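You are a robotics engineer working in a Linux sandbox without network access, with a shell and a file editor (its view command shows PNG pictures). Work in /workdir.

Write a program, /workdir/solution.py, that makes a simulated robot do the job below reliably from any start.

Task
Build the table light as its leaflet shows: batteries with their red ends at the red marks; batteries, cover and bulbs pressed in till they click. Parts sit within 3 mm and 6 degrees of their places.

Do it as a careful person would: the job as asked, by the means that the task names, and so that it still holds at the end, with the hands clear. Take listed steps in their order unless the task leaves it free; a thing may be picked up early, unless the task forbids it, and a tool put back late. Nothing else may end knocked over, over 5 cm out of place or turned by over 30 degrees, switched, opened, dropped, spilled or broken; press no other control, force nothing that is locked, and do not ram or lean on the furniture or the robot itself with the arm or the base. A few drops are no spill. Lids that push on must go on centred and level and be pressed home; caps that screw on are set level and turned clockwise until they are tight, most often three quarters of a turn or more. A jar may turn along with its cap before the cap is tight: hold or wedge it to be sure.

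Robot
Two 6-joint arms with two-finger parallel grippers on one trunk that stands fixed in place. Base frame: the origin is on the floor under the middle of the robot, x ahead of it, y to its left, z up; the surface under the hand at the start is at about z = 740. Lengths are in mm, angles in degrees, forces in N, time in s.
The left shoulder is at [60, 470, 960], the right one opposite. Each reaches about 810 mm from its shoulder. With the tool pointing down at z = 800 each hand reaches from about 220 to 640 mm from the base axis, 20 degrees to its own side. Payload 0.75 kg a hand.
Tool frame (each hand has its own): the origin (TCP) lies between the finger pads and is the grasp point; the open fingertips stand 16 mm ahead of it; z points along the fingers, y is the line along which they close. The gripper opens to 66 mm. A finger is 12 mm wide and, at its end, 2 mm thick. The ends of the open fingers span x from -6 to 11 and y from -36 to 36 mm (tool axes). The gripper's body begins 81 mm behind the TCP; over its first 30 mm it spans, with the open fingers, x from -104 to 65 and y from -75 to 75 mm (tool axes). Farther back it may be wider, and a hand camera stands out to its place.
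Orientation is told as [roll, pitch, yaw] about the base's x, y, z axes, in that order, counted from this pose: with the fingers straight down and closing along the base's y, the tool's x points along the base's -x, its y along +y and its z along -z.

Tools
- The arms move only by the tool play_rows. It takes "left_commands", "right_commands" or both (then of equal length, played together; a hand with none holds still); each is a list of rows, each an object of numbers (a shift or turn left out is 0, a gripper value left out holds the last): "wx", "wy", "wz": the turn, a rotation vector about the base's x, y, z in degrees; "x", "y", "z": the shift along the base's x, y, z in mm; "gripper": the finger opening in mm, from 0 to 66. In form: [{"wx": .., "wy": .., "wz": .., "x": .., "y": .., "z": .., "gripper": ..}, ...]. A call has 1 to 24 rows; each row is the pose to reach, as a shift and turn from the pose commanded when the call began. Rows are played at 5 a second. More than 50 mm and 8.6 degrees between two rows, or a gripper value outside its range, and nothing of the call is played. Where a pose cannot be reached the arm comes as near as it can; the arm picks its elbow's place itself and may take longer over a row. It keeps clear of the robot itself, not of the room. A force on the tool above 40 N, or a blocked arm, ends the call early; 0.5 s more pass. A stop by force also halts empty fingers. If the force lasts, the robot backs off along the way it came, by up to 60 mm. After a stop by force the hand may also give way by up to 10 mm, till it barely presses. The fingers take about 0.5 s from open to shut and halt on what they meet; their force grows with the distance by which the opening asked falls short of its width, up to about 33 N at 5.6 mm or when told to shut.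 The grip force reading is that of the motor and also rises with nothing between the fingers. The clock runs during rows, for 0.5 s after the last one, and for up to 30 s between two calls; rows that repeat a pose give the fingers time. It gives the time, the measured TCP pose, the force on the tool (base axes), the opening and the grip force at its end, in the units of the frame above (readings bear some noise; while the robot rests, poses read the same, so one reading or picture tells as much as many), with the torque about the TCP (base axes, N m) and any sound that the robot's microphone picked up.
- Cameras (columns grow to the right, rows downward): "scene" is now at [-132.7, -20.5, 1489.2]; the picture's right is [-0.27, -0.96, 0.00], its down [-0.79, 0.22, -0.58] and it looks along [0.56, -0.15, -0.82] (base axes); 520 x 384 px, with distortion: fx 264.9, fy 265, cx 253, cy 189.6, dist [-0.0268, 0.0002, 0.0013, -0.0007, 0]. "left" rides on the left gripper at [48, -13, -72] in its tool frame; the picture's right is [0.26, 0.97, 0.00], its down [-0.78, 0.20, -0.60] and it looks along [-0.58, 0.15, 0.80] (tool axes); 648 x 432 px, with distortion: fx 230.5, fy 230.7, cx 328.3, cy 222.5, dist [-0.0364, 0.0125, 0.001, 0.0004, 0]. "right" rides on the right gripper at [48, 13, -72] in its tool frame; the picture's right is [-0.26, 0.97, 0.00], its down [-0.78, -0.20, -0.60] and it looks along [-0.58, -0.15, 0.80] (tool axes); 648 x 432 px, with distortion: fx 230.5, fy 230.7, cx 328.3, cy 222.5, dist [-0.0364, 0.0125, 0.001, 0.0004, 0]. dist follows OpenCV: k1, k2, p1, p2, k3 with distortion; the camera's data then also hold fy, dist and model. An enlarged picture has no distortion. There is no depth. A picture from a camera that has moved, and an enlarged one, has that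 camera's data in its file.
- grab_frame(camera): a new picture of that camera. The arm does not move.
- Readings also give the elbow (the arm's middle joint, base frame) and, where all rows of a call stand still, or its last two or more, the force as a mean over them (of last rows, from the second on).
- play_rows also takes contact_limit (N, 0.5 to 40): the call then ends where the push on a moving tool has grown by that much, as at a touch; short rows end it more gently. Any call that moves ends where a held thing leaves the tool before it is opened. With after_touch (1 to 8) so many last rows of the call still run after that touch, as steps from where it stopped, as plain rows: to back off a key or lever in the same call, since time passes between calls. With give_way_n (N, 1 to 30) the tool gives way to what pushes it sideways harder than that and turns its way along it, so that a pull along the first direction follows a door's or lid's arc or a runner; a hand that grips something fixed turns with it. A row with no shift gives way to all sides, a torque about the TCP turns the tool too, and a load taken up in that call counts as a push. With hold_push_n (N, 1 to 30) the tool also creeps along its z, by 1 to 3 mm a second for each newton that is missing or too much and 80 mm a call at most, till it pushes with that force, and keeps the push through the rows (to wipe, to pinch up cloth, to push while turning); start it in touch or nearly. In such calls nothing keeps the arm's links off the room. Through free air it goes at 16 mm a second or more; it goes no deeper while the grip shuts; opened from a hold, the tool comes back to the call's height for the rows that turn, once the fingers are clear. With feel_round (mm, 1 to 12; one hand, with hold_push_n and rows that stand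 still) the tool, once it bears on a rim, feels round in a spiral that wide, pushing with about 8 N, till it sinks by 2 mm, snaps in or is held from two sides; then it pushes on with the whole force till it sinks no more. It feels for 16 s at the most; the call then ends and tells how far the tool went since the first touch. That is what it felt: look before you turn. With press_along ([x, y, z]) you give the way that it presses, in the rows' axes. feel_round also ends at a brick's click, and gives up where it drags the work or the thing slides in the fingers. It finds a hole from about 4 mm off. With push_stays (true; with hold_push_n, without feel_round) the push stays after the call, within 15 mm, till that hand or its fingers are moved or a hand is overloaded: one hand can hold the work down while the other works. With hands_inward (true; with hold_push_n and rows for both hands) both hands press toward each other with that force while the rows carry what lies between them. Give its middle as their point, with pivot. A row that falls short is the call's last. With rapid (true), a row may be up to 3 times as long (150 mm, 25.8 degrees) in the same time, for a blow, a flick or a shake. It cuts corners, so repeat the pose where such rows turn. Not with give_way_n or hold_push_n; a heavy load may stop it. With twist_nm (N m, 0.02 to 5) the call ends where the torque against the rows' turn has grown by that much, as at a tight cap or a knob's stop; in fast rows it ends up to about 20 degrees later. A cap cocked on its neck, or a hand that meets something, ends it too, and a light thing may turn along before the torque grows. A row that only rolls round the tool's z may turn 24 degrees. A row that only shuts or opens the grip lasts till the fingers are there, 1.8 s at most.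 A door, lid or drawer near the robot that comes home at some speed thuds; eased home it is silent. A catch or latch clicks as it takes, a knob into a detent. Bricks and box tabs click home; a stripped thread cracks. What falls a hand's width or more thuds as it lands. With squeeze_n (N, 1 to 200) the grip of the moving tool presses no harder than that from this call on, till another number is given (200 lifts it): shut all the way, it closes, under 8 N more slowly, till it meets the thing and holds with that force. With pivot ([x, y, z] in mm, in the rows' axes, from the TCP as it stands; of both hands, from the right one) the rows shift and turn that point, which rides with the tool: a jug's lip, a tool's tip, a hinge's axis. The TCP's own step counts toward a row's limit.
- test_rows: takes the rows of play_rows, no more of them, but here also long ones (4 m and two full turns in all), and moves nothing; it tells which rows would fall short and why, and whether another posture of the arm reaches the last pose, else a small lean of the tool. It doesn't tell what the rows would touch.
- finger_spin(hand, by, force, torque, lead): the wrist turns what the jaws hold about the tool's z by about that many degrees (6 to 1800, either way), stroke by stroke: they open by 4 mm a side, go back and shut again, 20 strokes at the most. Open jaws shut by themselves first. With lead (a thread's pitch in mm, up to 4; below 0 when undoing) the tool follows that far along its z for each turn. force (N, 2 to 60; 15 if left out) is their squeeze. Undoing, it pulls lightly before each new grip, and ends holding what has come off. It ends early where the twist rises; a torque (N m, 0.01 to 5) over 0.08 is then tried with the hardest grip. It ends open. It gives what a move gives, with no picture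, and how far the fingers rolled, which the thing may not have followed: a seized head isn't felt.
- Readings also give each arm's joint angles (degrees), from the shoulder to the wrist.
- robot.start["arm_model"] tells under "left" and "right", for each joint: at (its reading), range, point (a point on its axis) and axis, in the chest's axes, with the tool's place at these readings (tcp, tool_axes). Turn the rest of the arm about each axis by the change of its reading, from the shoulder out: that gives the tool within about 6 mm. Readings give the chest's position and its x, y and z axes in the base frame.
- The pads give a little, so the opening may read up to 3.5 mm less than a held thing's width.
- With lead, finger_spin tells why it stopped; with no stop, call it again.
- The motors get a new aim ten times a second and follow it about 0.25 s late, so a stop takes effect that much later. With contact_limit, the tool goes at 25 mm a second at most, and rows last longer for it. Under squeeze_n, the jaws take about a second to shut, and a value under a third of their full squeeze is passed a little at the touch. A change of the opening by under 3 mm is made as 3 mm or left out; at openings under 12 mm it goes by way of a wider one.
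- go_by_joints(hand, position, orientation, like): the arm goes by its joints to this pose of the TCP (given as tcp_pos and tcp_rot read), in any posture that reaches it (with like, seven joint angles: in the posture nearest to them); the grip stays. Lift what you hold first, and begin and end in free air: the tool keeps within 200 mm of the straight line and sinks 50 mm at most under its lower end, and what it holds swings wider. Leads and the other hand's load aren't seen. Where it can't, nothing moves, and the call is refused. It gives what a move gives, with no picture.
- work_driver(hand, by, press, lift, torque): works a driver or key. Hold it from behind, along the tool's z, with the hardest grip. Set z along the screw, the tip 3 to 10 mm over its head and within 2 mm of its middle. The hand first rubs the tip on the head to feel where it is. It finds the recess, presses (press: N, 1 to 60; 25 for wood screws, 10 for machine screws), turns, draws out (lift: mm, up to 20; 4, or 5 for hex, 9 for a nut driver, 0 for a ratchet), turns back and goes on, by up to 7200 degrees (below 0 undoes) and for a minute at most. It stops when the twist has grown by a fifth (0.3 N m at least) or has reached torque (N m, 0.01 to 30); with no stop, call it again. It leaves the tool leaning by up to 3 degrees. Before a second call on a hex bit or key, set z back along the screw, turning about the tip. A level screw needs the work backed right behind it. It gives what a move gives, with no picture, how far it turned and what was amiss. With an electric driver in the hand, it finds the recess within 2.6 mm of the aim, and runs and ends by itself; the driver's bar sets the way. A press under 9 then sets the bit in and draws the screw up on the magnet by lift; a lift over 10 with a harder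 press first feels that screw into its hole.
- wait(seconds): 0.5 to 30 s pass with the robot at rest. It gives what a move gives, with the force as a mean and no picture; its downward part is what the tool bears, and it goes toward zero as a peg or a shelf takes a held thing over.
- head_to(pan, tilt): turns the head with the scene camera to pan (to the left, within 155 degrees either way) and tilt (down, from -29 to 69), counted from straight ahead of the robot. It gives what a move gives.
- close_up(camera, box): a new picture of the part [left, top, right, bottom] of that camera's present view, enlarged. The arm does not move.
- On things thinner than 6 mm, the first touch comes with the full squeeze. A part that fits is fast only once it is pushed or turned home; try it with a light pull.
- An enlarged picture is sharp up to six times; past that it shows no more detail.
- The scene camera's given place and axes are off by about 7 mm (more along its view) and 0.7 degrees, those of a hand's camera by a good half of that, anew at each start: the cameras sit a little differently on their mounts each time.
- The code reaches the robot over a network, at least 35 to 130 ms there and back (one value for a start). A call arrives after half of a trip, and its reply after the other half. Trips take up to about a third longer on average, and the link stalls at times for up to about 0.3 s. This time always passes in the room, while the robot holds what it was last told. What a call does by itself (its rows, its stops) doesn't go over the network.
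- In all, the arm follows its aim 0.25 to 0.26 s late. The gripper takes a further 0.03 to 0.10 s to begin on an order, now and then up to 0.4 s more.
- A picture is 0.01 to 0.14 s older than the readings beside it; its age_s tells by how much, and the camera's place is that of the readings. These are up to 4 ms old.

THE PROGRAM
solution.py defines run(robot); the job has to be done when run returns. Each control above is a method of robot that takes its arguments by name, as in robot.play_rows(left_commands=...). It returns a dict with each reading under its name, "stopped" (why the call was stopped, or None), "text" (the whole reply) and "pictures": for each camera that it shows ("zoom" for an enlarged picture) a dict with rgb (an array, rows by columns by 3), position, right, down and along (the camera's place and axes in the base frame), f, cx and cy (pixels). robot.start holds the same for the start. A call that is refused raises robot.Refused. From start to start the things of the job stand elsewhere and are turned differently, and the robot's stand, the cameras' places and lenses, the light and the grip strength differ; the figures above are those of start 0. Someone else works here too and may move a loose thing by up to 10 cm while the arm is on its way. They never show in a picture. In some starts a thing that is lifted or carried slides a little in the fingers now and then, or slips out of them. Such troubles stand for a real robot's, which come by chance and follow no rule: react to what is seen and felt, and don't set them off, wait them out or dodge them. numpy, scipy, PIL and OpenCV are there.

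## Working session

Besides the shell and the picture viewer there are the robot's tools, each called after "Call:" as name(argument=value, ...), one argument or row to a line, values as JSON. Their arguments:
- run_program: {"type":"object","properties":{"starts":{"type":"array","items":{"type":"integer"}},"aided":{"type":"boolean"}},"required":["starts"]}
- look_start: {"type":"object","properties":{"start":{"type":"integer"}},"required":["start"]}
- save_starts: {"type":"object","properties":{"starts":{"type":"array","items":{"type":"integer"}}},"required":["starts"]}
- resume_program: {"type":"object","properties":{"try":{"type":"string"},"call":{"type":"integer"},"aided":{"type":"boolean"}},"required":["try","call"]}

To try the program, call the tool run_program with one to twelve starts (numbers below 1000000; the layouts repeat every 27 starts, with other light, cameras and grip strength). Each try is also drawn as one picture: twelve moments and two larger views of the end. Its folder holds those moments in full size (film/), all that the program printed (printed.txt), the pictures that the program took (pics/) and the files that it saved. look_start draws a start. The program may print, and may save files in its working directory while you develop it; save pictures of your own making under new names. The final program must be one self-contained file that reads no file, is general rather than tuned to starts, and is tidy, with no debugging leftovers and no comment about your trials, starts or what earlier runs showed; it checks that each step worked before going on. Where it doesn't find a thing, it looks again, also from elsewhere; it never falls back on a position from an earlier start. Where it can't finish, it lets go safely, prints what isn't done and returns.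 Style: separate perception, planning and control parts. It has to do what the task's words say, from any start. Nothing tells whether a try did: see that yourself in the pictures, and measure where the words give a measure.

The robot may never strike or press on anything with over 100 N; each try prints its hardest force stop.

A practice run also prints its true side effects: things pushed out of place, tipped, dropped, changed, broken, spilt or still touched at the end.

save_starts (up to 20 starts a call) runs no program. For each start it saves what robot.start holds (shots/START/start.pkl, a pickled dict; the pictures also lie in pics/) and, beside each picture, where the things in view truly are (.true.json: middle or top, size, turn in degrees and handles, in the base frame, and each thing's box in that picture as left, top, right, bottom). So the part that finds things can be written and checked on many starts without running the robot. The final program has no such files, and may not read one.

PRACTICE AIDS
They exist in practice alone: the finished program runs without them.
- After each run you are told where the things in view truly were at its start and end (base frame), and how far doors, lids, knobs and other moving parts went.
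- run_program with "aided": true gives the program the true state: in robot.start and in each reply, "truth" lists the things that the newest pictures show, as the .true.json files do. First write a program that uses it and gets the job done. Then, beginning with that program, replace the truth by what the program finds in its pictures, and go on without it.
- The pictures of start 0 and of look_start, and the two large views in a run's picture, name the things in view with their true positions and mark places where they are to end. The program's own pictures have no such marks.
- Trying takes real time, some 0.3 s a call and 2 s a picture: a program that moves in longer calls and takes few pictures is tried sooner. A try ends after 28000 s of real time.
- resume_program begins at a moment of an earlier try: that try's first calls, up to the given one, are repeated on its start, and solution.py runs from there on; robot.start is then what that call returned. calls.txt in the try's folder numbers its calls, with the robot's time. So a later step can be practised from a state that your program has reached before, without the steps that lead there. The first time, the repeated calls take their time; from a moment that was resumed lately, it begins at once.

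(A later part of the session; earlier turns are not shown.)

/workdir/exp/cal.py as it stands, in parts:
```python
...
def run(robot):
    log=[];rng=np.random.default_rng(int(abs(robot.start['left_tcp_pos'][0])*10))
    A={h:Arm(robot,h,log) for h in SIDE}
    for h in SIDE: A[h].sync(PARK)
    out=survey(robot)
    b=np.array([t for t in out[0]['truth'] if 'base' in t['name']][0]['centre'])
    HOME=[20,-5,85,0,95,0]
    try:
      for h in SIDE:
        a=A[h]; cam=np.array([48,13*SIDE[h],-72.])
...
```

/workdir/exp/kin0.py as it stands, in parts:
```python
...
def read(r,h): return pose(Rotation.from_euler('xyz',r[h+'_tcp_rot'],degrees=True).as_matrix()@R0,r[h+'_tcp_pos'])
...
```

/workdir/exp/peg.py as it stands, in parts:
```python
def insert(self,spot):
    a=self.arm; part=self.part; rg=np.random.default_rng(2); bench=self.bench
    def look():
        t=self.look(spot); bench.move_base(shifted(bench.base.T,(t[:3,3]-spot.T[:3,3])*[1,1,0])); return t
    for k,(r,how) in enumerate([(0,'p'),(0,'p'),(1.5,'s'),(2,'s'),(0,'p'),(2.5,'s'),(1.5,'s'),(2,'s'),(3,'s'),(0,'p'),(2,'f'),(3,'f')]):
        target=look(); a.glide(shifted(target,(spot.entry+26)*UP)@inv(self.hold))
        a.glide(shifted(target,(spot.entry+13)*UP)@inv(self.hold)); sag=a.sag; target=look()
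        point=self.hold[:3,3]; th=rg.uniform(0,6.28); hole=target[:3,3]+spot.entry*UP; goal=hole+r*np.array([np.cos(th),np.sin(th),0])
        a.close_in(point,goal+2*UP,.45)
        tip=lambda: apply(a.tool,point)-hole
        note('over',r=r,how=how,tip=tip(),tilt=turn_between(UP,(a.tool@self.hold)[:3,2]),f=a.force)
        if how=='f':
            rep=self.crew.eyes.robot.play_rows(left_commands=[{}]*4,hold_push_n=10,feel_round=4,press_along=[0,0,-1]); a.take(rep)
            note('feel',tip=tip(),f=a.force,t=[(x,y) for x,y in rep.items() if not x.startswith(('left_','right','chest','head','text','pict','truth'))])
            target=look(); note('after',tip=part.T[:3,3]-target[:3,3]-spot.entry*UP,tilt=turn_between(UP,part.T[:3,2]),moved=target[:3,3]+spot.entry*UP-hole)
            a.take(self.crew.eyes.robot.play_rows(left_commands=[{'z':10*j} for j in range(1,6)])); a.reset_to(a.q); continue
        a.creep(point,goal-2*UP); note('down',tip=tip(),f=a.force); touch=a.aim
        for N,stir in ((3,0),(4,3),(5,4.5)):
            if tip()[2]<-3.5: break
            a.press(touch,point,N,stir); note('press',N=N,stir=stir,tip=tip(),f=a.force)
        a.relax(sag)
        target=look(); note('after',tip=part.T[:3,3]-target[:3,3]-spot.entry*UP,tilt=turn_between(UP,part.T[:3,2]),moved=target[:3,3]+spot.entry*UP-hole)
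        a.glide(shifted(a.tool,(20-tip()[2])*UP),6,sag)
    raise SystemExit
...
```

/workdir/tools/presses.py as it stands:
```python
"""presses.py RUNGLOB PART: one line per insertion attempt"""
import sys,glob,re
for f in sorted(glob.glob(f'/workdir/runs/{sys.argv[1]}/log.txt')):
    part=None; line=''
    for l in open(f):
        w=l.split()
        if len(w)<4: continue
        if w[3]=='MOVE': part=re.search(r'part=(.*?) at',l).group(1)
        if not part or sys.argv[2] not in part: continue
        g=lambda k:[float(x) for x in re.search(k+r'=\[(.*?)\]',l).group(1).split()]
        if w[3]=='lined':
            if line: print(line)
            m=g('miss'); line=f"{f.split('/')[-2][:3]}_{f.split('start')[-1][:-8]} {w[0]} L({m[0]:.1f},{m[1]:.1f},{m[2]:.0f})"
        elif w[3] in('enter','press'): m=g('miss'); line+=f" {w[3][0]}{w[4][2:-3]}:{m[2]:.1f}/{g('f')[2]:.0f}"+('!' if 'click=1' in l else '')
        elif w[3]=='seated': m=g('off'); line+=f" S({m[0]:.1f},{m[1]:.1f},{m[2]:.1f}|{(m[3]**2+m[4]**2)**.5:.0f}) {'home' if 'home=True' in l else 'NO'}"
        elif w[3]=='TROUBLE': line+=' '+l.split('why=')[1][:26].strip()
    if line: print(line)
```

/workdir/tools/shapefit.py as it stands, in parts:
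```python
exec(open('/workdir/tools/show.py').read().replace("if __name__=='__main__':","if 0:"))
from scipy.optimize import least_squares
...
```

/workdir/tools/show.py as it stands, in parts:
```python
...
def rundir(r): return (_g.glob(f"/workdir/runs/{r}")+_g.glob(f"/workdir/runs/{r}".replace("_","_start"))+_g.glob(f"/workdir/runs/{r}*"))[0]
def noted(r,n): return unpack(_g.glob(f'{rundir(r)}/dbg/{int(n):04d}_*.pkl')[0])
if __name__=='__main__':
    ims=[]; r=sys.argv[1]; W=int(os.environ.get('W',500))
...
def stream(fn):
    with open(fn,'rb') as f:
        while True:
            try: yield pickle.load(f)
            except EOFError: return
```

```bash
cd /workdir; awk '$1>=452 && $1<=492' runs/027_start20/log.txt | cut -c1-170; cat > /tmp/t7.py <<'E'
exec(open('/workdir/tools/show.py').read().replace("__name__=='__main__'","False"))
for c,k,a,r in stream(rundir('027_20')+'/dbg/calls.pkl'):
    if 'heard' in r: h=c
for c,k,a,r in stream(rundir('027_20')+'/dbg/calls.pkl'):
    if h-14<c<h+5: print(c,k,r['left_tcp_pos'],r['left_ft_force'],r.get('heard'),[round(v,1) for v in list(a.get('left_commands',[{}])[-1].values())])
E
python3 /tmp/t7.py
```

```text
452 c380 542s guide share=0.79 n=130 d=[-0.1 0.1 0.5 -0.3 0.4 -0.0]
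456 c383 546s close k=3 off=[0.5 -0.0 0.2]
457 c383 546s lined miss=[0.5 -0.0 10.2 0.4 0.3 0.0] f=[0.0 0.0 2.4] q=[72.4 53.5 68 -79.6 67.8 119.3]
459 c385 548s enter N=3.00 miss=[-0.8 2.7 1.7 0.2 0.2 0.5] f=[0.6 -2.0 3.7] click=0
460 c386 549s press N=6.00 miss=[-0.5 1.9 1.4 0.1 -0.3 0.3] f=[0.1 1.0 8.4] click=0 w=13.70
461 c387 550s press N=13.00 miss=[-0.6 1.6 1.1 0.2 -0.4 0.3] f=[0.0 1.2 16.9] click=0 w=13.70
462 c388 552s press N=20.00 miss=[-0.7 0.8 0.8 0.2 -0.5 0.3] f=[0.8 -2.6 22.1] click=0 w=13.80
464 c390 553s held share=0.90 n=73 d=[0.1 -0.0 -0.8 0.6 -0.1 -0.7] w=13.70
465 c390 553s guide share=0.85 n=143 d=[0.6 1.4 0.6 -1.0 0.2 -0.0]
466 c390 553s seated off=[-1.6 -0.0 1.4 -0.0 -0.5 0.0] home=True f=[0.3 -0.3 -0.4]
468 c392 555s held share=0.85 n=82 d=[-0.1 0.0 0.3 -0.1 -0.0 0.1] w=13.70
469 c392 555s guide share=0.82 n=141 d=[-0.4 2.5 0.7 -2.8 -0.4 -0.0]
470 c392 555s pulled high=6.49 f=[3.4 -8.0 -3.7] up=5.10
471 c393 557s TROUBLE why=bulb: no click here, so it is tried elsewhere
474 c396 566s held share=0.92 n=85 d=[-0.1 0.0 0.2 -0.1 -0.7 0.1] w=13.70
475 c396 566s guide share=0.83 n=111 d=[0.5 -1.4 0.1 -0.1 -0.2 0.0]
477 c398 567s held share=0.94 n=85 d=[0.0 0.0 0.0 0.1 0.1 -0.1] w=13.70
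478 c398 567s guide share=0.88 n=131 d=[-0.4 -0.0 0.0 -0.3 -0.1 0.0]
487 c406 576s close k=8 off=[1.4 0.2 7.9]
488 c406 576s lined miss=[1.4 0.2 17.9 0.3 0.2 -0.2] f=[7.7 -3.5 -4.0] q=[26.2 55.8 66.2 86.8 52.2 -113.8]
490 c408 578s enter N=3.00 miss=[-2.8 0.8 8.4 0.0 -0.4 0.0] f=[0.2 0.6 1.4] click=0
491 c409 580s enter N=7.00 miss=[-3.4 0.5 8.2 -0.0 -0.2 -0.1] f=[-2.3 0.4 6.5] click=0
492 c410 584s enter N=5.00 miss=[-3.1 0.2 8.3 -0.1 -0.5 -0.0] f=[-0.4 0.8 6.4] click=0
406 play_rows [560.7, 48.6, 848.4] [7.7, -3.5, -4.0] None [-2.5, -0.7, 5.8, 0.0, 0.0, 0.0]
407 play_rows [557.1, 48.9, 842.2] [3.3, -1.1, 0.3] None [-6.5, -1.4, -20.3, 0.0, -0.0, -0.0]
408 play_rows [555.9, 49.4, 838.7] [0.2, 0.6, 1.4] None [-1.9, 1.3, -8.2, 0.7, 0.5, -0.1]
409 play_rows [555.4, 49.2, 838.5] [-2.3, 0.4, 6.5] None [-2.6, 1.8, -10.8, 0.9, 0.6, -0.2]
410 play_rows [555.5, 48.9, 838.5] [-0.4, 0.8, 6.4] None [1.3, -0.9, 5.4, -0.5, -0.3, 0.1]
411 play_rows [555.7, 48.9, 838.7] [2.3, -1.1, 0.1] None [4.1, -1.2, 14.0, -1.3, -0.8, 0.2]
413 play_rows [554.4, 49.5, 859.9] [6.2, -4.3, -3.5] None [-2.0, 1.0, 31.2, 0.0, 0.4, 0.1]
415 play_rows [561.9, 47.7, 859.5] [-6.7, 3.2, 2.7] None [10.0, -0.3, -13.7, -0.7, -1.0, 0.2]
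417 play_rows [560.2, 48.9, 851.7] [2.2, -1.0, 5.8] None [-7.6, 2.1, -21.0, -0.0, -0.0, -0.0]
418 play_rows [560.2, 48.8, 851.2] [1.9, 1.0, 7.5] None [-1.0, -0.5, -5.4, 0.0, -0.0, -0.0]
419 play_rows [559.6, 49.2, 847.8] [1.1, 0.1, 7.6] snap [-0.6, -0.2, -1.5, -0.0, -0.0, -0.0]
420 play_rows [559.6, 49.1, 847.8] [-0.9, 0.2, 7.9] None [-0.7, -0.9, -2.0, -0.0, 0.0, 0.0]
421 play_rows [559.6, 49.1, 847.8] [-4.9, 3.6, 10.0] None [1.1, -0.5, 1.2, -0.0, 0.0, 0.0]
422 play_rows [560.3, 48.1, 847.4] [-2.4, 2.8, 11.8] None [-1.7, 0.8, -8.5, -0.0, 0.0, 0.0]
423 play_rows [560.7, 46.4, 847.3] [-1.2, 1.8, 13.6] None [-2.1, 1.3, -8.2, 0.7, 0.5, -0.1]
```

```bash
cd /workdir; python3 tools/presses.py '02[67]*' shade | cut -c1-150; python3 tools/presses.py '027*' stem | cut -c1-150; cat src/d_arm.py | sed -n 60,139p
```

```text
026_8 409 L(-0.0,-0.9,6) e3:1.6/1 p3:1.3/10 p9:-3.9/11 S(-1.9,-0.3,-0.5|0) home
026_8 448 L(-1.1,-0.9,8) e3:1.7/5 p3:1.9/7 p9:-1.3/12 S(-3.2,-0.7,0.4|0) home
026_8 488 L(-0.3,-0.0,9) e3:1.0/3 p3:0.6/9 S(-1.9,-0.1,-0.5|1) home
026_8 527 L(0.1,-0.3,8) e3:1.8/2 p3:1.6/5 p9:0.1/10 stem: not found where it w
026_8 551 L(-1.0,0.2,10) e3:2.3/6 p3:2.1/10 p9:-1.5/12 stem: not found where it w
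026_8 574 L(-0.1,-0.1,9) e3:2.2/5 p3:2.1/8 p9:-3.4/11 stem: not found where it w
026_8 623 L(1.0,-0.3,10) e3:1.7/6 p3:1.6/7 p9:-3.8/10
027_12 753 L(-0.8,-1.2,10) e3:2.1/6 p3:1.6/9 p9:-2.1/13 S(-2.1,-0.6,2.2|1) NO
027_12 775 L(-0.1,-0.9,7) e3:1.8/5 p3:1.7/8 p9:1.4/15 p16:-10.4/14 S(-1.4,-1.9,-10.0|1) home
027_12 816 L(-0.6,-0.0,8) e3:1.6/5 p3:1.5/8 p9:0.9/14 p16:-11.5/15 S(-1.1,-1.4,-11.8|2) home
027_12 857 L(0.3,-0.0,10) e3:1.3/4 p3:1.3/7 p9:0.7/14 S(-1.4,-0.5,0.6|2) home
027_12 897 L(0.3,0.0,9) e3:1.1/7 p3:1.1/10 p9:0.1/14 S(0.3,-0.2,0.6|0) home
027_12 938 L(-0.6,-0.7,10) e3:1.2/4 p3:1.1/8 p9:-1.7/14 S(-0.6,-0.6,1.1|2) home
027_1 206 L(0.3,0.3,19) e3:16.5/7 e7:16.4/12 e5:16.4/9 S(2.7,-3.4,16.8|1) NO
027_1 226 L(0.3,0.1,20) e3:16.7/5 e7:16.7/8 e5:16.7/5 S(0.6,0.0,16.8|1) NO
027_1 247 L(0.1,-0.0,18) e3:13.6/2 p3:-0.9/5 S(-0.3,-1.1,-0.3|0) home
027_1 284 L(-0.5,0.2,19) e3:9.9/3 p3:-0.2/7 S(0.5,-1.0,-0.3|0) home stem: not found where it w stem: not found where it w stem: not found where it w s
027_12 219 L(0.3,0.4,18) e3:13.6/2 p3:-0.9/5 S(0.5,0.6,-0.4|1) home
027_12 265 L(-0.4,0.3,18) e3:15.8/0 e7:10.0/2 p3:3.6/2 p9:-0.5/6 S(1.0,-0.7,-0.6|1) home
027_12 308 L(0.3,-0.5,21) e3:12.5/1 p3:-0.7/4 S(2.7,0.4,-3.3|2) home
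027_12 343 L(0.2,0.2,19) e3:10.4/1 p3:-0.6/6 S(0.7,0.1,-0.4|1) home stem: not found where it w
027_12 437 L(0.7,-1.2,21) e3:16.4/4 e7:16.4/7 e5:16.4/4 S(-1.3,2.0,17.0|1) NO
027_12 455 L(-0.2,-0.0,20) e3:14.7/1 p3:-1.5/1 S(0.0,-0.1,-1.0|1) home
027_20 193 L(0.1,0.0,20) e3:11.8/1 p3:-1.0/4 S(0.5,-0.9,-0.5|3) home
027_20 232 L(-0.7,-0.3,20) e3:11.7/0 p3:1.9/4 p9:-0.6/9 S(0.9,-1.0,-0.3|2) home
027_20 276 L(1.5,-1.3,21) e3:13.6/0 p3:0.8/2 S(1.1,0.1,0.2|1) home
027_20 313 L(-0.1,-0.0,19) e3:14.5/-0 p3:5.6/1 p9:1.3/8 p16:-0.7/12 S(1.4,-0.4,-0.2|4) home
027_20 354 L(0.5,0.2,20) e3:12.9/-0 p3:5.0/2 p9:-0.1/8 S(2.3,0.3,0.5|1) home
    """The joint angles for tool poses; a pose beyond reach gives a straight elbow."""
    side, R = SIDE[hand], T[..., :3, :3]
    x, y, z = np.moveaxis(T[..., :3, 3] - WRIST_TO_TCP * R[..., 2] - SHOULDER[hand], -1, 0)
    upper, crank = np.linalg.norm(UPPER_ARM), np.arctan2(UPPER_ARM[0], UPPER_ARM[2])
    span = np.sqrt(x * x + y * y + z * z)
    bend = np.arccos(np.clip((span ** 2 - upper ** 2 - FOREARM ** 2) / (2 * upper * FOREARM), -1, 1))
    lift = np.arctan2(FOREARM * np.sin(bend), upper + FOREARM * np.cos(bend))
    waist, shoulder, elbow = np.degrees(
        [np.arctan2(y, x), np.arctan2(np.hypot(x, y), z) - lift - crank, bend + crank])
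    M = np.swapaxes(about(2, waist) @ about(1, shoulder + elbow), -1, -2) @ R
    roll, pitch, spin = np.degrees([np.arctan2(M[..., 1, 2], M[..., 0, 2]),
                                    np.arccos(np.clip(M[..., 2, 2], -1, 1)),
                                    np.arctan2(M[..., 2, 1], -M[..., 2, 0])])
    return np.stack([side * waist, shoulder, elbow, side * roll, pitch, side * spin], axis=-1)


def joint_room(q):
    """How many degrees the posture is from its nearest limit; below 0 it cannot be taken."""
    return np.minimum(q - JOINT_LOW, JOINT_HIGH - q).min(axis=-1)


def sharpened(hand, q, T):
    """The joint angles near q that give the tool pose T, which is read more finely than they."""
    near = forward(hand, q)
    J = jacobian(hand, q, near[:3, 3])
    return q + np.linalg.solve(J.T @ J + 0.3 * np.eye(6), J.T @ twist_between(near, T))


def read_posture(reply, hand):
    R = Rotation.from_euler("xyz", reply[hand + "_tcp_rot"], degrees=True).as_matrix() @ TOOL_DOWN
    q = np.delete(np.array(reply[hand + "_joint angles"], float), 2)
    return sharpened(hand, q, pose(R, reply[hand + "_tcp_pos"]))


# A finger's cross sections: z, half its width about PAD_X, and its inner and outer face beyond
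# the opening.
PAD_X = 3.5
FINGER = [(16, 5.0, 0.0, 2.3), (4, 9.2, 0.0, 7.6), (-30, 21.5, 3.7, 23.5), (-48, 28.5, 5.2, 28.5),
          (-71, 20.5, 7.0, 28.5)]
HAND_BOXES = [((-25, 18), (-76, 76), (-98, -71)), ((-44, 26), (-22, 22), (-215, -97)),
              ((-120, -42), (-24, 24), (-142, -96)), ((15, 64), (-36, 36), (-100, -68))]


def finger_solid(sections, swell=0.0):
    """The finger on the +y side of a shut gripper, between some of its cross sections."""
    return Solid([(PAD_X + x * (half + swell), y, z + swell) for z, half, inner, outer in sections
                  for x in (-1, 1) for y in (inner - swell, outer + swell)])


FINGER_SKIN = np.vstack([finger_solid(FINGER[:2]).skin(3.5), finger_solid(FINGER[1:]).skin(10)])
HAND_CORNERS = np.vstack([Solid.box(*box).corners for box in HAND_BOXES])
HAND_SKIN = np.vstack([Solid.box(*box).skin(16) for box in HAND_BOXES])


def jaws_shape():
    """The outline of the open fingers' ends, as the hand's camera sees it."""
    outer = [(14.6, 15.15, -14), (10.47, 6.8, 6), (8.41, 2.56, 16)]
    inner = [(8.41, 0, 16), (-1.31, 0, 16), (-4.89, 0.98, 6), (-11.97, 2.94, -14)]
    marks = []
    for side in (-1, 1):
        for line, outward in ((outer, (1, side, 0.3)), (inner, (-0.5, -side, 0.5))):
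            line = (np.array(line) + [0, FULL_OPENING / 2, 0]) * [1, side, 1]
            marks += [line_edges(a, b, unit(outward), DARK, 0.8) for a, b in zip(line, line[1:])]
    return Blocks([], marks, [((3, 4), (0, 1), (8, 9))])


JAWS = jaws_shape()


def gripper_skin(opening):
    """Points all over a gripper, in its tool frame, at one opening or at each of many."""
    finger = FINGER_SKIN + np.multiply.outer(opening, [[0, 0.5, 0]])
    hand = np.broadcast_to(HAND_SKIN, np.shape(opening) + HAND_SKIN.shape)
    return np.concatenate([finger, finger * [1, -1, 1], hand], axis=-2)


def finger_blinds(mount, opening):
    """The fingers, a little swollen, as bodies in the frame of the hand's camera."""
    finger = finger_solid(FINGER, swell=1.2).corners + [0, opening / 2, 0]
    return [Solid(apply(inv(mount), finger * [1, side, 1])) for side in (-1, 1)]
```

```bash
cd /workdir; cat src/i_find.py; grep -h " search " runs/027_start*/log.txt | cut -c1-260 | head -40
```

```text
# ======================================================================================
# Perception, part 5: finding the things
# ======================================================================================

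ROW_SLOPE = 0.2  # how the row of lights sinks toward the right in the leaflet's drawing
SURE, LIKELY = 0.65, 0.28
ON_TABLE = spread(15, 15, 10, 1.0, 1.0, 4)


class Blob:
    """A patch of a picture, laid out on the level plane at height z."""

    def __init__(self, view, outline, z):
        flat = view.at_height(outline, z)[:, :2].astype(np.float32)
        (x, y), sides, turn = cv2.minAreaRect(flat)
        self.centre, self.area = np.array([x, y, z]), cv2.contourArea(flat)
        self.length, self.width = max(sides), min(sides)
        self.yaw = turn if sides[0] >= sides[1] else turn + 90
        self.outline, self.pixel = outline, outline.mean(axis=0)


def blobs(view, mask, z):
    outlines, family = cv2.findContours(mask.astype(np.uint8), cv2.RETR_CCOMP, cv2.CHAIN_APPROX_NONE)
    found = [Blob(view, outline[:, 0].astype(float), z) for i, outline in enumerate(outlines)
             if len(outline) > 10 and family[0, i, 3] < 0]
    return [blob for blob in found if on_bench(blob.centre)]


def on_bench(point):
    return 150 < point[0] < 800 and abs(point[1]) < 720


def tidy_mask(mask, close, erase):
    """The mask with gaps of so many pixels closed, and then specks of so many erased."""
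    mask = mask.astype(np.uint8)
    for operation, size in ((cv2.MORPH_CLOSE, close), (cv2.MORPH_OPEN, erase)):
        size = 2 * int(size / 2) + 1
        mask = cv2.morphologyEx(mask, operation, cv2.getStructuringElement(cv2.MORPH_ELLIPSE, (size, size)))
    return mask


def best_fit(view, name, shape, poses, radius, keep=3, lean=np.eye(4)):
    """The thing on the table that fits the view best, from a number of rough poses, with its fit."""
    thing = Thing(name, shape, np.eye(4))
    slid = sorted((slide_pose(view, thing, T @ lean, (), radius, 4.0) for T in poses), key=lambda s: -s[0])
    fits = []
    for _, T in slid[:keep]:
        thing.T = flat_pose(*view.at_height(view.project(T[:3, 3]), TABLE_Z)[:2], flat_place(T)[2]) @ lean
        fits.append(track(thing, [view], (), ON_TABLE))
    fit = max(fits, key=lambda fit: fit.share * min(fit.count, 100), default=None)
    if fit is None or fit.share < 0.55:
        return None, None
    thing.T = flat_pose(*flat_place(fit.T)) @ lean
    return thing, fit


def find_base(view, shape):
    """The base, from the black battery holder on it."""
    grey = view.blurred().max(axis=2)
    bench = [(x, y, TABLE_Z) for x in range(320, 600, 20) for y in range(-300, 300, 20)]
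    level = np.median(sample(grey, view.project(bench)[None]))
    holders = [blob for share in (0.3, 0.42)
               for blob in blobs(view, tidy_mask(grey < share * level, 7, 5), TABLE_Z + 37)
               if 85 < blob.length < 150 and blob.width < 50]
    poses = [flat_pose(*blob.centre[:2], blob.yaw + turn) @ pose(p=(0, -HOLDER_Y, 0))
             for blob in holders for turn in (0, 180)]
    return best_fit(view, "base", shape, poses, 16)


def refind_base(view, shape, T):
    """The fit of the base near the pose T where it was, else anywhere; None if it does not show."""
    x, y, yaw = flat_place(T)
    searches = [lambda: best_fit(view, "base", shape, [flat_pose(x, y, yaw + turn) for turn in (0, -7, 7)], 30, 2),
                lambda: find_base(view, shape),
                lambda: best_fit(view, "base", shape, [flat_pose(x + dx, y + dy, yaw + turn) for dx in (-50, 50)
                                                       for dy in (-50, 50) for turn in (-18, -9, 0, 9, 18)], 70)]
    fits = []
    for search in searches:
        fits += filter(None, search()[1:])
        if any(fit.share > 0.7 for fit in fits):
            break
    return max(fits, key=lambda fit: fit.share, default=None)


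def find_mat(view, name, shape, ys):
    poses = [flat_pose(x, y, 0) for x in range(370, 620, 60) for y in ys]
    return best_fit(view, name, shape, poses, 45, keep=4)


def find_leaflet(view):
    poses = [flat_pose(x, y, yaw) for x in range(600, 830, 70) for y in range(-300, 260, 60) for yaw in (-5, 5)]
    return best_fit(view, "leaflet", LEAFLET, poses, 50, keep=4, lean=LEAFLET_LEAN)


def read_leaflet(view, leaflet):
    """The shades' colours and the stems' lengths along the base's x, from the leaflet's picture of
    the finished light; None if that does not show."""
    across, up = np.meshgrid(np.arange(0, -105, -0.5), np.arange(10, 135, 0.5))
    points = apply(leaflet.T, np.stack([0 * up, across, up], axis=-1).reshape(-1, 3))
    paper = points[::97]
    painting = Painting(view, paper, np.full(paper.shape, 0.9), [leaflet])
    likely, found = PAINT_TABLE[painting.codes_at(points)].reshape(*up.shape, -1), []
    for colour in SHADES:
        count, _, sizes, middles = cv2.connectedComponentsWithStats(
            tidy_mask(likely[..., PAINT[colour]] > 0.5, 5, 9))
        if count < 2:
            return None
        found.append((*middles[1 + sizes[1:, cv2.CC_STAT_AREA].argmax()] / 2, colour))
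    along, height, colours = zip(*sorted(found))
    if np.abs(np.diff(along) / np.mean(np.diff(along)) - 1).max() > 0.35:
        return None
    ranks = np.argsort(np.argsort(np.array(height) + ROW_SLOPE * np.array(along)))
    return colours, [KIT_STEMS[rank] for rank in ranks]


def find_fingers(views, said_mount):
    """The fit of a hand's open fingers, in its tool frame with the camera where it is said to be."""
    own = [View(view.rgb, view.f, view.centre, said_mount) for view in views]
    jaws = Thing("jaws", JAWS, np.eye(4))
    J = lever(said_mount[:3, 3], jaws.centre) @ block_diag(said_mount[:3, :3], said_mount[:3, :3])
    doubt = J @ spread(3.5, 3.5, 6, 0.4, 0.4, 0.4) @ J.T
    starts = [slide_pose(view, jaws, pose(p=depth * said_mount[:3, 2]), (), 10, 0.8)
              for view in own for depth in range(-15, 16, 3)]
    starts.sort(key=lambda start: -start[0])
    return max((align(jaws, own, (), doubt, 2.0, start) for _, start in starts[:5]), key=lambda fit: fit.share)


def on_axis(origin, axis):
    """A pose at the origin whose z is the axis."""
    return pose(rot(turn_between(UP, axis)), origin)


def directions(count):
    """So many directions, spread evenly; the first is straight up."""
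    z, turn = np.linspace(1, -1, count), 2.39996 * np.arange(count)
    return np.c_[np.sqrt(1 - z * z) * np.cos(turn), np.sqrt(1 - z * z) * np.sin(turn), z]


def heap(blob):
    """A stand-in for an unknown thing, as wide as its patch and narrowing upward."""
    half, height = np.array([blob.length, blob.width]) / 2, min(0.45 * blob.width, 80)
    steps = [((-k * half[0], k * half[0]), (-k * half[1], k * half[1]), (0, h * height))
             for k, h in ((0.8, 0.35), (0.6, 1.0))]
    return Thing("clutter", Blocks([], plain=steps), flat_pose(*blob.centre[:2], blob.yaw), berth=-6.0)


class Kind:
    """A kind of turned part: a stencil for each of its sizes; the patches that give one away, as
    (paint, least and most area, distance from the part's top); the tilts at which it comes to
    rest; and the likeness that it usually has."""

    def __init__(self, name, shapes, paints, clues, rests, usual, hollow=0.0):
        self.name, self.clues, self.rests, self.usual = name, clues, np.array(rests, float), usual
        self.stencils = [Stencil(shape, paints, hollow) for shape in shapes]

    def rested(self, axes):
        """The axes, tipped to the nearest tilt at which the part rests."""
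        tilt = np.radians(self.rests[np.abs(angle_between(axes, UP)[:, None] - self.rests).argmin(axis=1)])
        return np.c_[unit(axes[:, :2]) * np.sin(tilt)[:, None], np.cos(tilt)]


KINDS = {kind.name: kind for kind in [
    Kind("battery", [BATTERY], ["blue", "red"], [("red", 50, 330, 7), ("blue", 120, 800, 32)], [90], 0.85),
    Kind("bulb", [BULB], [None, "collar", "glass"], [("collar", 25, 220, 26), ("glass", 90, 420, 12)],
         [0, 86], 0.75),
    Kind("stem", STEMS.values(), ["yellow"] * 3 + ["black"] * 2,
         [("black", 150, 1200, 9), ("yellow", 300, 2400, 35)], [0, 84], 0.65),
    *[Kind(colour + " shade", [shape], [colour], [(colour, 400, 3200, 20)], [0, 90], 0.8, hollow=17.0)
      for colour, shape in SHADES.items()]]}


def refit(part, views, others, doubt):
    """The best fit of a part's edges, begun where it is believed to be or with it at rest there."""
    axis = KINDS[part.name].rested(part.T[None, :3, 2])[0]
    at_rest = twist_pose(np.r_[0, 0, 0, turn_between(part.T[:3, 2], axis)], part.centre) @ part.T
    return max((align(part, views, others, doubt, 4.0, start) for start in (at_rest, part.T)),
               key=lambda fit: fit.share)


class Search:
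    """Looks for loose parts in a set of views."""

    def __init__(self, bench, views):
        self.bench, self.chance = bench, np.random.default_rng(0)
        scenery = (bench.tray, bench.base, bench.leaflet)
        self.paintings = [Painting(view, *bench.swatches(), scenery) for view in views]
        for painting in self.paintings:
            painting.blank(bench.base, bench.base.shape.solids[1:])
            for part in bench.parts:
                painting.blank(part)

    def find(self, kind, wanted):
        """Adds up to so many parts of the kind to the bench, and gives them."""
        found, doubtful = [], []
        for view, pixel, below_top in self._clues(kind):
            if len(found) == wanted:
                break
            part = self._best_at(kind, view, pixel, below_top)
            if part is not None and self._is_new(part):
                (found if part.credit > SURE else doubtful).append(part)
                if part.credit > SURE:
                    self._keep(part)
        for part in sorted(doubtful, key=lambda part: -part.credit):
            if len(found) < wanted and part.credit > LIKELY and self._is_new(part):
                found.append(self._keep(part))
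        self.rejected = [part for part in doubtful if self._is_new(part)]  #D
        return found

    def find_cover(self):
        views, fits = [painting.view for painting in self.paintings], []
        for painting in self.paintings:
            for blob in blobs(painting.view, tidy_mask(painting.share("black", "collar") > 0.5, 7, 7), TABLE_Z + 20):
                if 95 < blob.length < 170 and 22 < blob.width < 70 and not any(fit.share > 0.75 for fit in fits):
                    cover = Thing("cover", COVER, flat_pose(*blob.centre[:2], blob.yaw, self.bench.floor(blob.centre)))
                    fits.append(align(cover, views, self.bench.sight_blockers(), spread(8, 8, 4, 3, 3, 6), 9.0))
        fit = max(fits, key=lambda fit: fit.share * min(fit.count, 100), default=None)
        if fit is None or fit.share < 0.5:
            return []
        return [self._keep(Thing("cover", COVER, fit.T))]

    def find_clutter(self):
        """Adds a heap for each big thing on the bench that the first view shows and the kit lacks."""
        painting, bench = self.paintings[0], self.bench
        foreign = painting.share("mat", "black", "red", "green", "purple", "blue") > 0.5
        foreign = foreign.astype(np.uint8)
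        for thing in (bench.tray, bench.mat):
            outline = painting.view.project(apply(thing.T, thing.shape.solids[0].corners * [1.02, 1.03, 1]))
            cv2.fillConvexPoly(foreign, cv2.convexHull(outline.astype(np.int32)), 0)
        x, y = bench.tray.centre[:2]
        zone = [(x + dx, side, TABLE_Z) for dx in (-150, 230) for side in (bench.mat.centre[1], y + 410)]
        cv2.fillConvexPoly(foreign, cv2.convexHull(
            painting.view.project(apply(bench.leaflet.T, bench.leaflet.corners)).astype(np.int32)), 0)
        foreign &= cv2.fillConvexPoly(0 * foreign, cv2.convexHull(painting.view.project(zone).astype(np.int32)), 1)
        for blob in blobs(painting.view, tidy_mask(foreign, 9, 21), TABLE_Z + 15):
            if blob.area > 3800:
                bench.clutter.append(heap(blob))

    def _is_new(self, part):
        """Whether the part takes room that no known thing takes."""
        axis = apply(part.T, np.linspace(0.2, 0.8, 5)[:, None] * part.shape.length * UP)
        return self.bench.holds(part.centre) and all(other.distance(axis).min() > 2 for other in self.bench.parts)

    def _keep(self, part):
        for painting in self.paintings:
            painting.blank(part)
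        self.bench.parts.append(part)
        return part

    def _clues(self, kind):
        for paint, least, most, below_top in kind.clues:
            for painting in self.paintings:
                view = painting.view
                for blob in blobs(view, tidy_mask(painting.share(paint) > 0.5, 5, 3), TABLE_Z + 20):
                    area = cv2.contourArea(blob.outline.astype(np.float32)) / view.scale(blob.centre) ** 2
                    u, v = blob.outline.astype(int).T
                    if least < area < most and np.mean(painting.codes[v, u] == UNSEEN) < 0.6:
                        yield view, blob.pixel, below_top

    def _afloat(self, shape, tops, axes):
        """How far the part would be above what is under it, and above the table."""
        z, r = np.array([spot for profile, _ in shape.pieces for spot in profile], float).T
        spots = tops[:, None] + (z[:, None] - shape.length) * axes[:, None]
        lowest = spots[..., 2] - r * np.sqrt(np.maximum(1 - axes[:, 2:] ** 2, 0))
        floor = np.minimum(self.bench.floor(spots), np.where(axes[:, 2:] > 0.9, TABLE_Z + MAT_TOP, np.inf))
        return (lowest - floor).min(axis=1), lowest.min(axis=1) - TABLE_Z

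    def _score(self, kind, stencil, paintings, tops, axes):
        """The likeness, lowered where the part would lean, float or lie within the table."""
        over_floor, over_table = self._afloat(stencil.shape, tops, axes)
        amiss = np.clip(over_floor - 2, 0, 20) / 40 + np.maximum(-over_table - 2, 0) / 15
        amiss += 0.07 * np.minimum(angle_between(axes, kind.rested(axes)) / 6, 1)
        return stencil.likeness(paintings, tops - stencil.shape.length * axes, axes) / (1 + amiss)

    def _best_at(self, kind, view, pixel, below_top):
        """The part of that kind that best explains a patch at the pixel, with the credit that its
        colours and its edges give it."""
        heights = np.arange(TABLE_Z + 5, TABLE_Z + 45 + kind.stencils[-1].shape.length - below_top, 6)
        anchors = np.array([view.at_height(pixel, z) for z in heights])
        paintings = [painting for painting in self.paintings if painting.view.shows(anchors).any()]
        ways = directions(110)[:55 + 55 * ("shade" not in kind.name)]
        axes = np.repeat(ways, len(anchors), axis=0)
        tops = np.tile(anchors, (len(ways), 1)) + below_top * axes
        score = kind.stencils[0].likeness(paintings, tops - kind.stencils[0].shape.length * axes, axes)
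        best = (score - 0.0005 * tops[:, 2]).argmax()
        if score[best] < 0.25:
            return None
        climbs = [self._climb(kind, stencil, paintings, tops[best], axes[best]) for stencil in kind.stencils]
        parts, least = [], max(0.3, 0.9 * max(score for score, _ in climbs))
        for score, part in climbs:
            views = [painting.view for painting in paintings if painting.view.shows(part.centre).any()]
            if score > least and views:
                fit = refit(part, views, self.bench.sight_blockers(), spread(3, 3, 3, 7, 7, 7))
                part.T, part.credit = fit.T, min(score / kind.usual, 1) ** 1.5 * fit.share
                part.dbg=(round(score/kind.usual,2),round(fit.share,2))  #D
                parts.append(part)
        return max(parts, key=lambda part: part.credit, default=None)

    def _climb(self, kind, stencil, paintings, top, axis):
        """Betters a pose by trying others round it; half of them are put at rest."""
        length = stencil.shape.length
        for size in (5.0, 4.0, 3.0, 2.0, 1.3, 0.8):
            steps = size * np.vstack([np.zeros(6), self.chance.normal(size=(119, 6)) * 0.7])
            axes = unit(length * axis + steps[:, :3] - 1.5 * steps[:, 3:])
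            tops = top + steps[:, :3]
            rested = kind.rested(axes[60:])
            tops[60:] += min(length, 40) / 2 * (rested - axes[60:])
            axes[60:] = rested
            tops[90:, 2] -= self._afloat(stencil.shape, tops[90:], axes[90:])[0]
            score = self._score(kind, stencil, paintings, tops, axes)
            top, axis = tops[score.argmax()], axes[score.argmax()]
        return score.max(), Thing(kind.name, stencil.shape, on_axis(top - length * axis, axis))
45 c42 51s search missing={} doubtful=[('stem', array([551., 122., 788.]), np.float64(0.63)), ('stem', array([221., 314., 780.]), np.float64(0.6)), ('stem', array([232., 137., 758.]), np.float64(0.58)), ('stem', array([287., 280., 799.]), np.float64(0.54)), ('
55 c49 90s search missing={} doubtful=[('stem', array([551., 122., 788.]), np.float64(0.64)), ('stem', array([287., 280., 799.]), np.float64(0.6)), ('stem', array([232., 137., 758.]), np.float64(0.6)), ('yellow shade', array([ 400., -323.,  769.]), np.float64(
65 c56 128s search missing={} doubtful=[('stem', array([551., 122., 788.]), np.float64(0.64)), ('stem', array([231., 138., 758.]), np.float64(0.62)), ('stem', array([287., 280., 799.]), np.float64(0.59)), ('yellow shade', array([ 400., -323.,  769.]), np.float
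72 c61 165s search missing={} doubtful=[('stem', array([232., 137., 758.]), np.float64(0.62)), ('stem', array([287., 280., 799.]), np.float64(0.62)), ('yellow shade', array([ 400., -323.,  769.]), np.float64(0.6)), ('purple shade', array([ 215., -277.,  765.])
305 c258 452s search missing={'stem': 1, 'bulb': 2, 'yellow shade': 1, 'purple shade': 1} doubtful=[('stem', array([218., 316., 770.]), 0.57), ('stem', array([286., 278., 791.]), 0.48)]
331 c286 485s search missing={} doubtful=[('stem', array([231., 137., 758.]), np.float64(0.52)), ('yellow shade', array([ 400., -322.,  769.]), np.float64(0.58)), ('bulb', array([333., 326., 755.]), np.float64(0.53))]
341 c295 514s search missing={} doubtful=[('stem', array([231., 137., 758.]), np.float64(0.58)), ('yellow shade', array([ 399., -323.,  768.]), np.float64(0.58)), ('bulb', array([333., 326., 755.]), np.float64(0.58))]
351 c299 540s search missing={'stem': 1, 'bulb': 1, 'yellow shade': 1} doubtful=[('stem', array([218., 312., 770.]), 0.53)]
377 c327 573s search missing={} doubtful=[('stem', array([232., 137., 759.]), np.float64(0.5)), ('yellow shade', array([ 399., -323.,  768.]), np.float64(0.53)), ('bulb', array([333., 326., 755.]), np.float64(0.54))]
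387 c336 600s search missing={} doubtful=[('stem', array([231., 137., 758.]), np.float64(0.61)), ('yellow shade', array([ 399., -323.,  768.]), np.float64(0.54)), ('bulb', array([333., 326., 755.]), np.float64(0.58))]
397 c340 624s search missing={'stem': 1, 'bulb': 1, 'yellow shade': 1} doubtful=[('stem', array([218., 315., 770.]), np.float64(0.56))]
423 c368 658s search missing={} doubtful=[('stem', array([286., 280., 799.]), np.float64(0.65)), ('stem', array([219., 314., 780.]), np.float64(0.6)), ('stem', array([231., 137., 758.]), np.float64(0.51)), ('yellow shade', array([ 399., -323.,  768.]), np.floa
433 c375 687s search missing={} doubtful=[('stem', array([286., 280., 799.]), np.float64(0.64)), ('stem', array([219., 315., 780.]), np.float64(0.62)), ('stem', array([230., 137., 758.]), np.float64(0.59)), ('yellow shade', array([ 399., -323.,  768.]), np.flo
443 c383 728s search missing={} doubtful=[('stem', array([230., 137., 758.]), np.float64(0.56)), ('yellow shade', array([ 399., -323.,  768.]), np.float64(0.51)), ('bulb', array([332., 326., 755.]), np.float64(0.59)), ('bulb', array([358.,  92., 755.]), np.flo
453 c387 762s search missing={'stem': 1, 'bulb': 2, 'yellow shade': 1} doubtful=[('stem', array([218., 314., 770.]), 0.53)]
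479 c415 795s search missing={} doubtful=[('stem', array([231., 137., 758.]), np.float64(0.52)), ('yellow shade', array([ 399., -323.,  768.]), np.float64(0.56)), ('bulb', array([333., 326., 756.]), np.float64(0.56))]
489 c424 823s search missing={} doubtful=[('stem', array([231., 137., 758.]), np.float64(0.57)), ('yellow shade', array([ 399., -323.,  768.]), np.float64(0.52)), ('bulb', array([332., 326., 755.]), np.float64(0.6))]
499 c428 847s search missing={'stem': 1, 'bulb': 1, 'yellow shade': 1} doubtful=[('stem', array([218., 315., 770.]), np.float64(0.56))]
525 c456 881s search missing={} doubtful=[('stem', array([231., 137., 758.]), np.float64(0.56)), ('yellow shade', array([ 399., -323.,  768.]), np.float64(0.51)), ('bulb', array([333., 326., 755.]), np.float64(0.49))]
535 c465 911s search missing={} doubtful=[('stem', array([231., 137., 758.]), np.float64(0.6)), ('yellow shade', array([ 399., -322.,  768.]), np.float64(0.49)), ('bulb', array([332., 326., 755.]), np.float64(0.55))]
545 c469 934s search missing={'stem': 1, 'bulb': 1, 'yellow shade': 1} doubtful=[('stem', array([217., 316., 770.]), 0.51)]
571 c497 968s search missing={} doubtful=[('stem', array([231., 137., 758.]), np.float64(0.51)), ('yellow shade', array([ 399., -323.,  768.]), np.float64(0.56)), ('bulb', array([332., 326., 755.]), np.float64(0.54))]
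581 c506 997s search missing={} doubtful=[('stem', array([231., 137., 758.]), np.float64(0.58)), ('yellow shade', array([ 399., -323.,  768.]), np.float64(0.52)), ('bulb', array([332., 326., 755.]), np.float64(0.62))]
591 c510 1021s search missing={'stem': 1, 'bulb': 1, 'yellow shade': 1} doubtful=[('stem', array([217., 316., 770.]), 0.55)]
617 c538 1056s search missing={} doubtful=[('stem', array([231., 137., 758.]), np.float64(0.56)), ('yellow shade', array([ 399., -323.,  768.]), np.float64(0.52)), ('bulb', array([332., 325., 756.]), np.float64(0.54))]
627 c547 1083s search missing={} doubtful=[('stem', array([230., 137., 758.]), np.float64(0.62)), ('yellow shade', array([ 399., -322.,  768.]), np.float64(0.49)), ('bulb', array([332., 326., 755.]), np.float64(0.59))]
637 c551 1106s search missing={'stem': 1, 'bulb': 1, 'yellow shade': 1} doubtful=[('stem', array([217., 316., 775.]), 0.53)]
664 c579 1141s search missing={} doubtful=[('stem', array([231., 137., 759.]), np.float64(0.57)), ('yellow shade', array([ 399., -323.,  768.]), np.float64(0.53)), ('bulb', array([332., 326., 756.]), np.float64(0.59))]
674 c588 1166s search missing={} doubtful=[('stem', array([231., 137., 758.]), np.float64(0.64)), ('yellow shade', array([ 399., -322.,  768.]), np.float64(0.51)), ('bulb', array([332., 326., 756.]), np.float64(0.65))]
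45 c42 48s search missing={} doubtful=[('yellow shade', array([ 536., -329.,  769.]), np.float64(0.58)), ('bulb', array([302., 394., 755.]), np.float64(0.52))]
52 c47 73s search missing={} doubtful=[('yellow shade', array([ 535., -329.,  768.]), np.float64(0.5)), ('bulb', array([303., 393., 755.]), np.float64(0.5))]
368 c327 454s search missing={'stem': 1, 'bulb': 1, 'yellow shade': 1} doubtful=[]
394 c355 483s search missing={} doubtful=[('stem', array([533., 431., 798.]), np.float64(0.62)), ('bulb', array([337., 403., 747.]), np.float64(0.49))]
401 c360 501s search missing={} doubtful=[('stem', array([533., 431., 798.]), np.float64(0.61)), ('bulb', array([302., 393., 755.]), np.float64(0.53))]
405 c362 511s search missing={} doubtful=[('stem', array([533., 431., 798.]), np.float64(0.61)), ('bulb', array([302., 393., 755.]), np.float64(0.56))]
51 c44 49s search missing={} doubtful=[]
149 c142 177s search missing={} doubtful=[]
175 c170 212s search missing={} doubtful=[('red shade', array([ 462., -341.,  768.]), np.float64(0.65))]
179 c172 217s search missing={} doubtful=[]
45 c42 48s search missing={} doubtful=[('stem', array([527., 432., 778.]), np.float64(0.58)), ('stem', array([528., 327., 798.]), np.float64(0.53)), ('bulb', array([441., 428., 756.]), np.float64(0.54)), ('bulb', array([261., 431., 748.]), np.float64(0.53))]
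```

```bash
cd /workdir; sed -n '/^class Turned/,$p' src/b_shapes.py
```

```text
class Turned:
    """A thing that is round about its z: pieces (profile of (z, radius), tint), and rings
    (z, radius, tint, way) where the colour changes; way points from the tint to the rest,
    as (radial, axial)."""

    def __init__(self, pieces, rings=(), step=1.5):
        self.pieces, self.rings, self.step = pieces, rings, step
        self.solids = [Solid.turned(profile) for profile, _ in pieces]
        self.tints = [tint for _, tint in pieces]
        self.length = max(z for profile, _ in pieces for z, _ in profile)
        self.radius = max(r for profile, _ in pieces for _, r in profile)

    def distance(self, points):
        r, z = np.hypot(points[:, 0], points[:, 1]), points[:, 2]
        return np.min([outside_by(np.c_[r - max(radius for _, radius in profile),
                                        np.maximum(profile[0][0] - z, z - profile[-1][0])])
                       for profile, _ in self.pieces], axis=0)

    def edges(self, eye):
        off, rows = max(np.hypot(eye[0], eye[1]), 1e-6), []
        for profile, tint in self.pieces:
            outline = [(profile[0][0], 0.0), *profile, (profile[-1][0], 0.0)]
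            normals = [unit([z1 - z0, r0 - r1]) for (z0, r0), (z1, r1) in zip(outline, outline[1:])]
            for i, (z, r) in enumerate(profile):
                ring = self._ring(z, r, tint, unit(normals[i] + normals[i + 1]))
                ahead = off * ring[:, 0] / r - r
                seen = [n[0] * ahead + n[1] * (eye[2] - z) > 0 for n in normals[i:i + 2]]
                rows.append(ring[seen[0] != seen[1]])
            for (z0, r0), (z1, r1), n in zip(profile, profile[1:], normals[1:]):
                cos = (r0 - n[1] / n[0] * (eye[2] - z0)) / off
                if abs(cos) < 0.97 and z1 - z0 > 1.6:
                    for sin in np.array([-1, 1]) * np.sqrt(1 - cos * cos):
                        rows.append(line_edges((r0 * cos, r0 * sin, z0), (r1 * cos, r1 * sin, z1),
                                               (cos * n[0], sin * n[0], n[1]), tint, self.step))
        turned_eye = np.array([off, 0.0, eye[2]])
        marks = np.vstack([NO_EDGES] + [self._ring(*ring) for ring in self.rings])
        rows = np.vstack([own_edges(np.vstack(rows), turned_eye, self.solids, self.tints),
                          own_edges(marks, turned_eye, self.solids, [])])
        spin = np.array([[eye[0], eye[1], 0], [-eye[1], eye[0], 0], [0, 0, off]]) / off
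        rows[:, :9] = (rows[:, :9].reshape(-1, 3) @ spin).reshape(-1, 9)
        return rows

    def _ring(self, z, r, tint, way):
        rows = circle_edges((0, 0, z), r, tint, max(8, int(2 * np.pi * r / self.step)))
        rows[:, 6:9] = way[0] * rows[:, 6:9] + way[1] * UP
        return rows


CAUTION = {"stem": (2.0, 1.5), "leaflet": (3.0, 2.0), "mat": (-1.5, 0.3), "tray": (-1.0, 0.4), "base": (0.0, 0.3)}


class Thing:
    """A shape at a pose T. Berth is the room that has to stay round it; care, how much it
    matters to leave more; misfits, the ranks of the seats in which it would not click."""

    def __init__(self, name, shape, T, berth=None, care=None):
        self.name, self.shape, self.T = name, shape, T
        usual = CAUTION.get(name, (0.6, 0.5))
        self.berth, self.care = (usual[0] if berth is None else berth), (usual[1] if care is None else care)
        corners = np.vstack([solid.corners for solid in shape.solids])
        self.middle = (corners.min(axis=0) + corners.max(axis=0)) / 2
        self.reach = np.linalg.norm(corners - self.middle, axis=1).max()
        self.corners, self.credit, self.misfits = corners, 1.0, set()

    @property
    def centre(self):
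        return apply(self.T, self.middle)

    def distance(self, points):
        return self.shape.distance(apply(inv(self.T), points))
```

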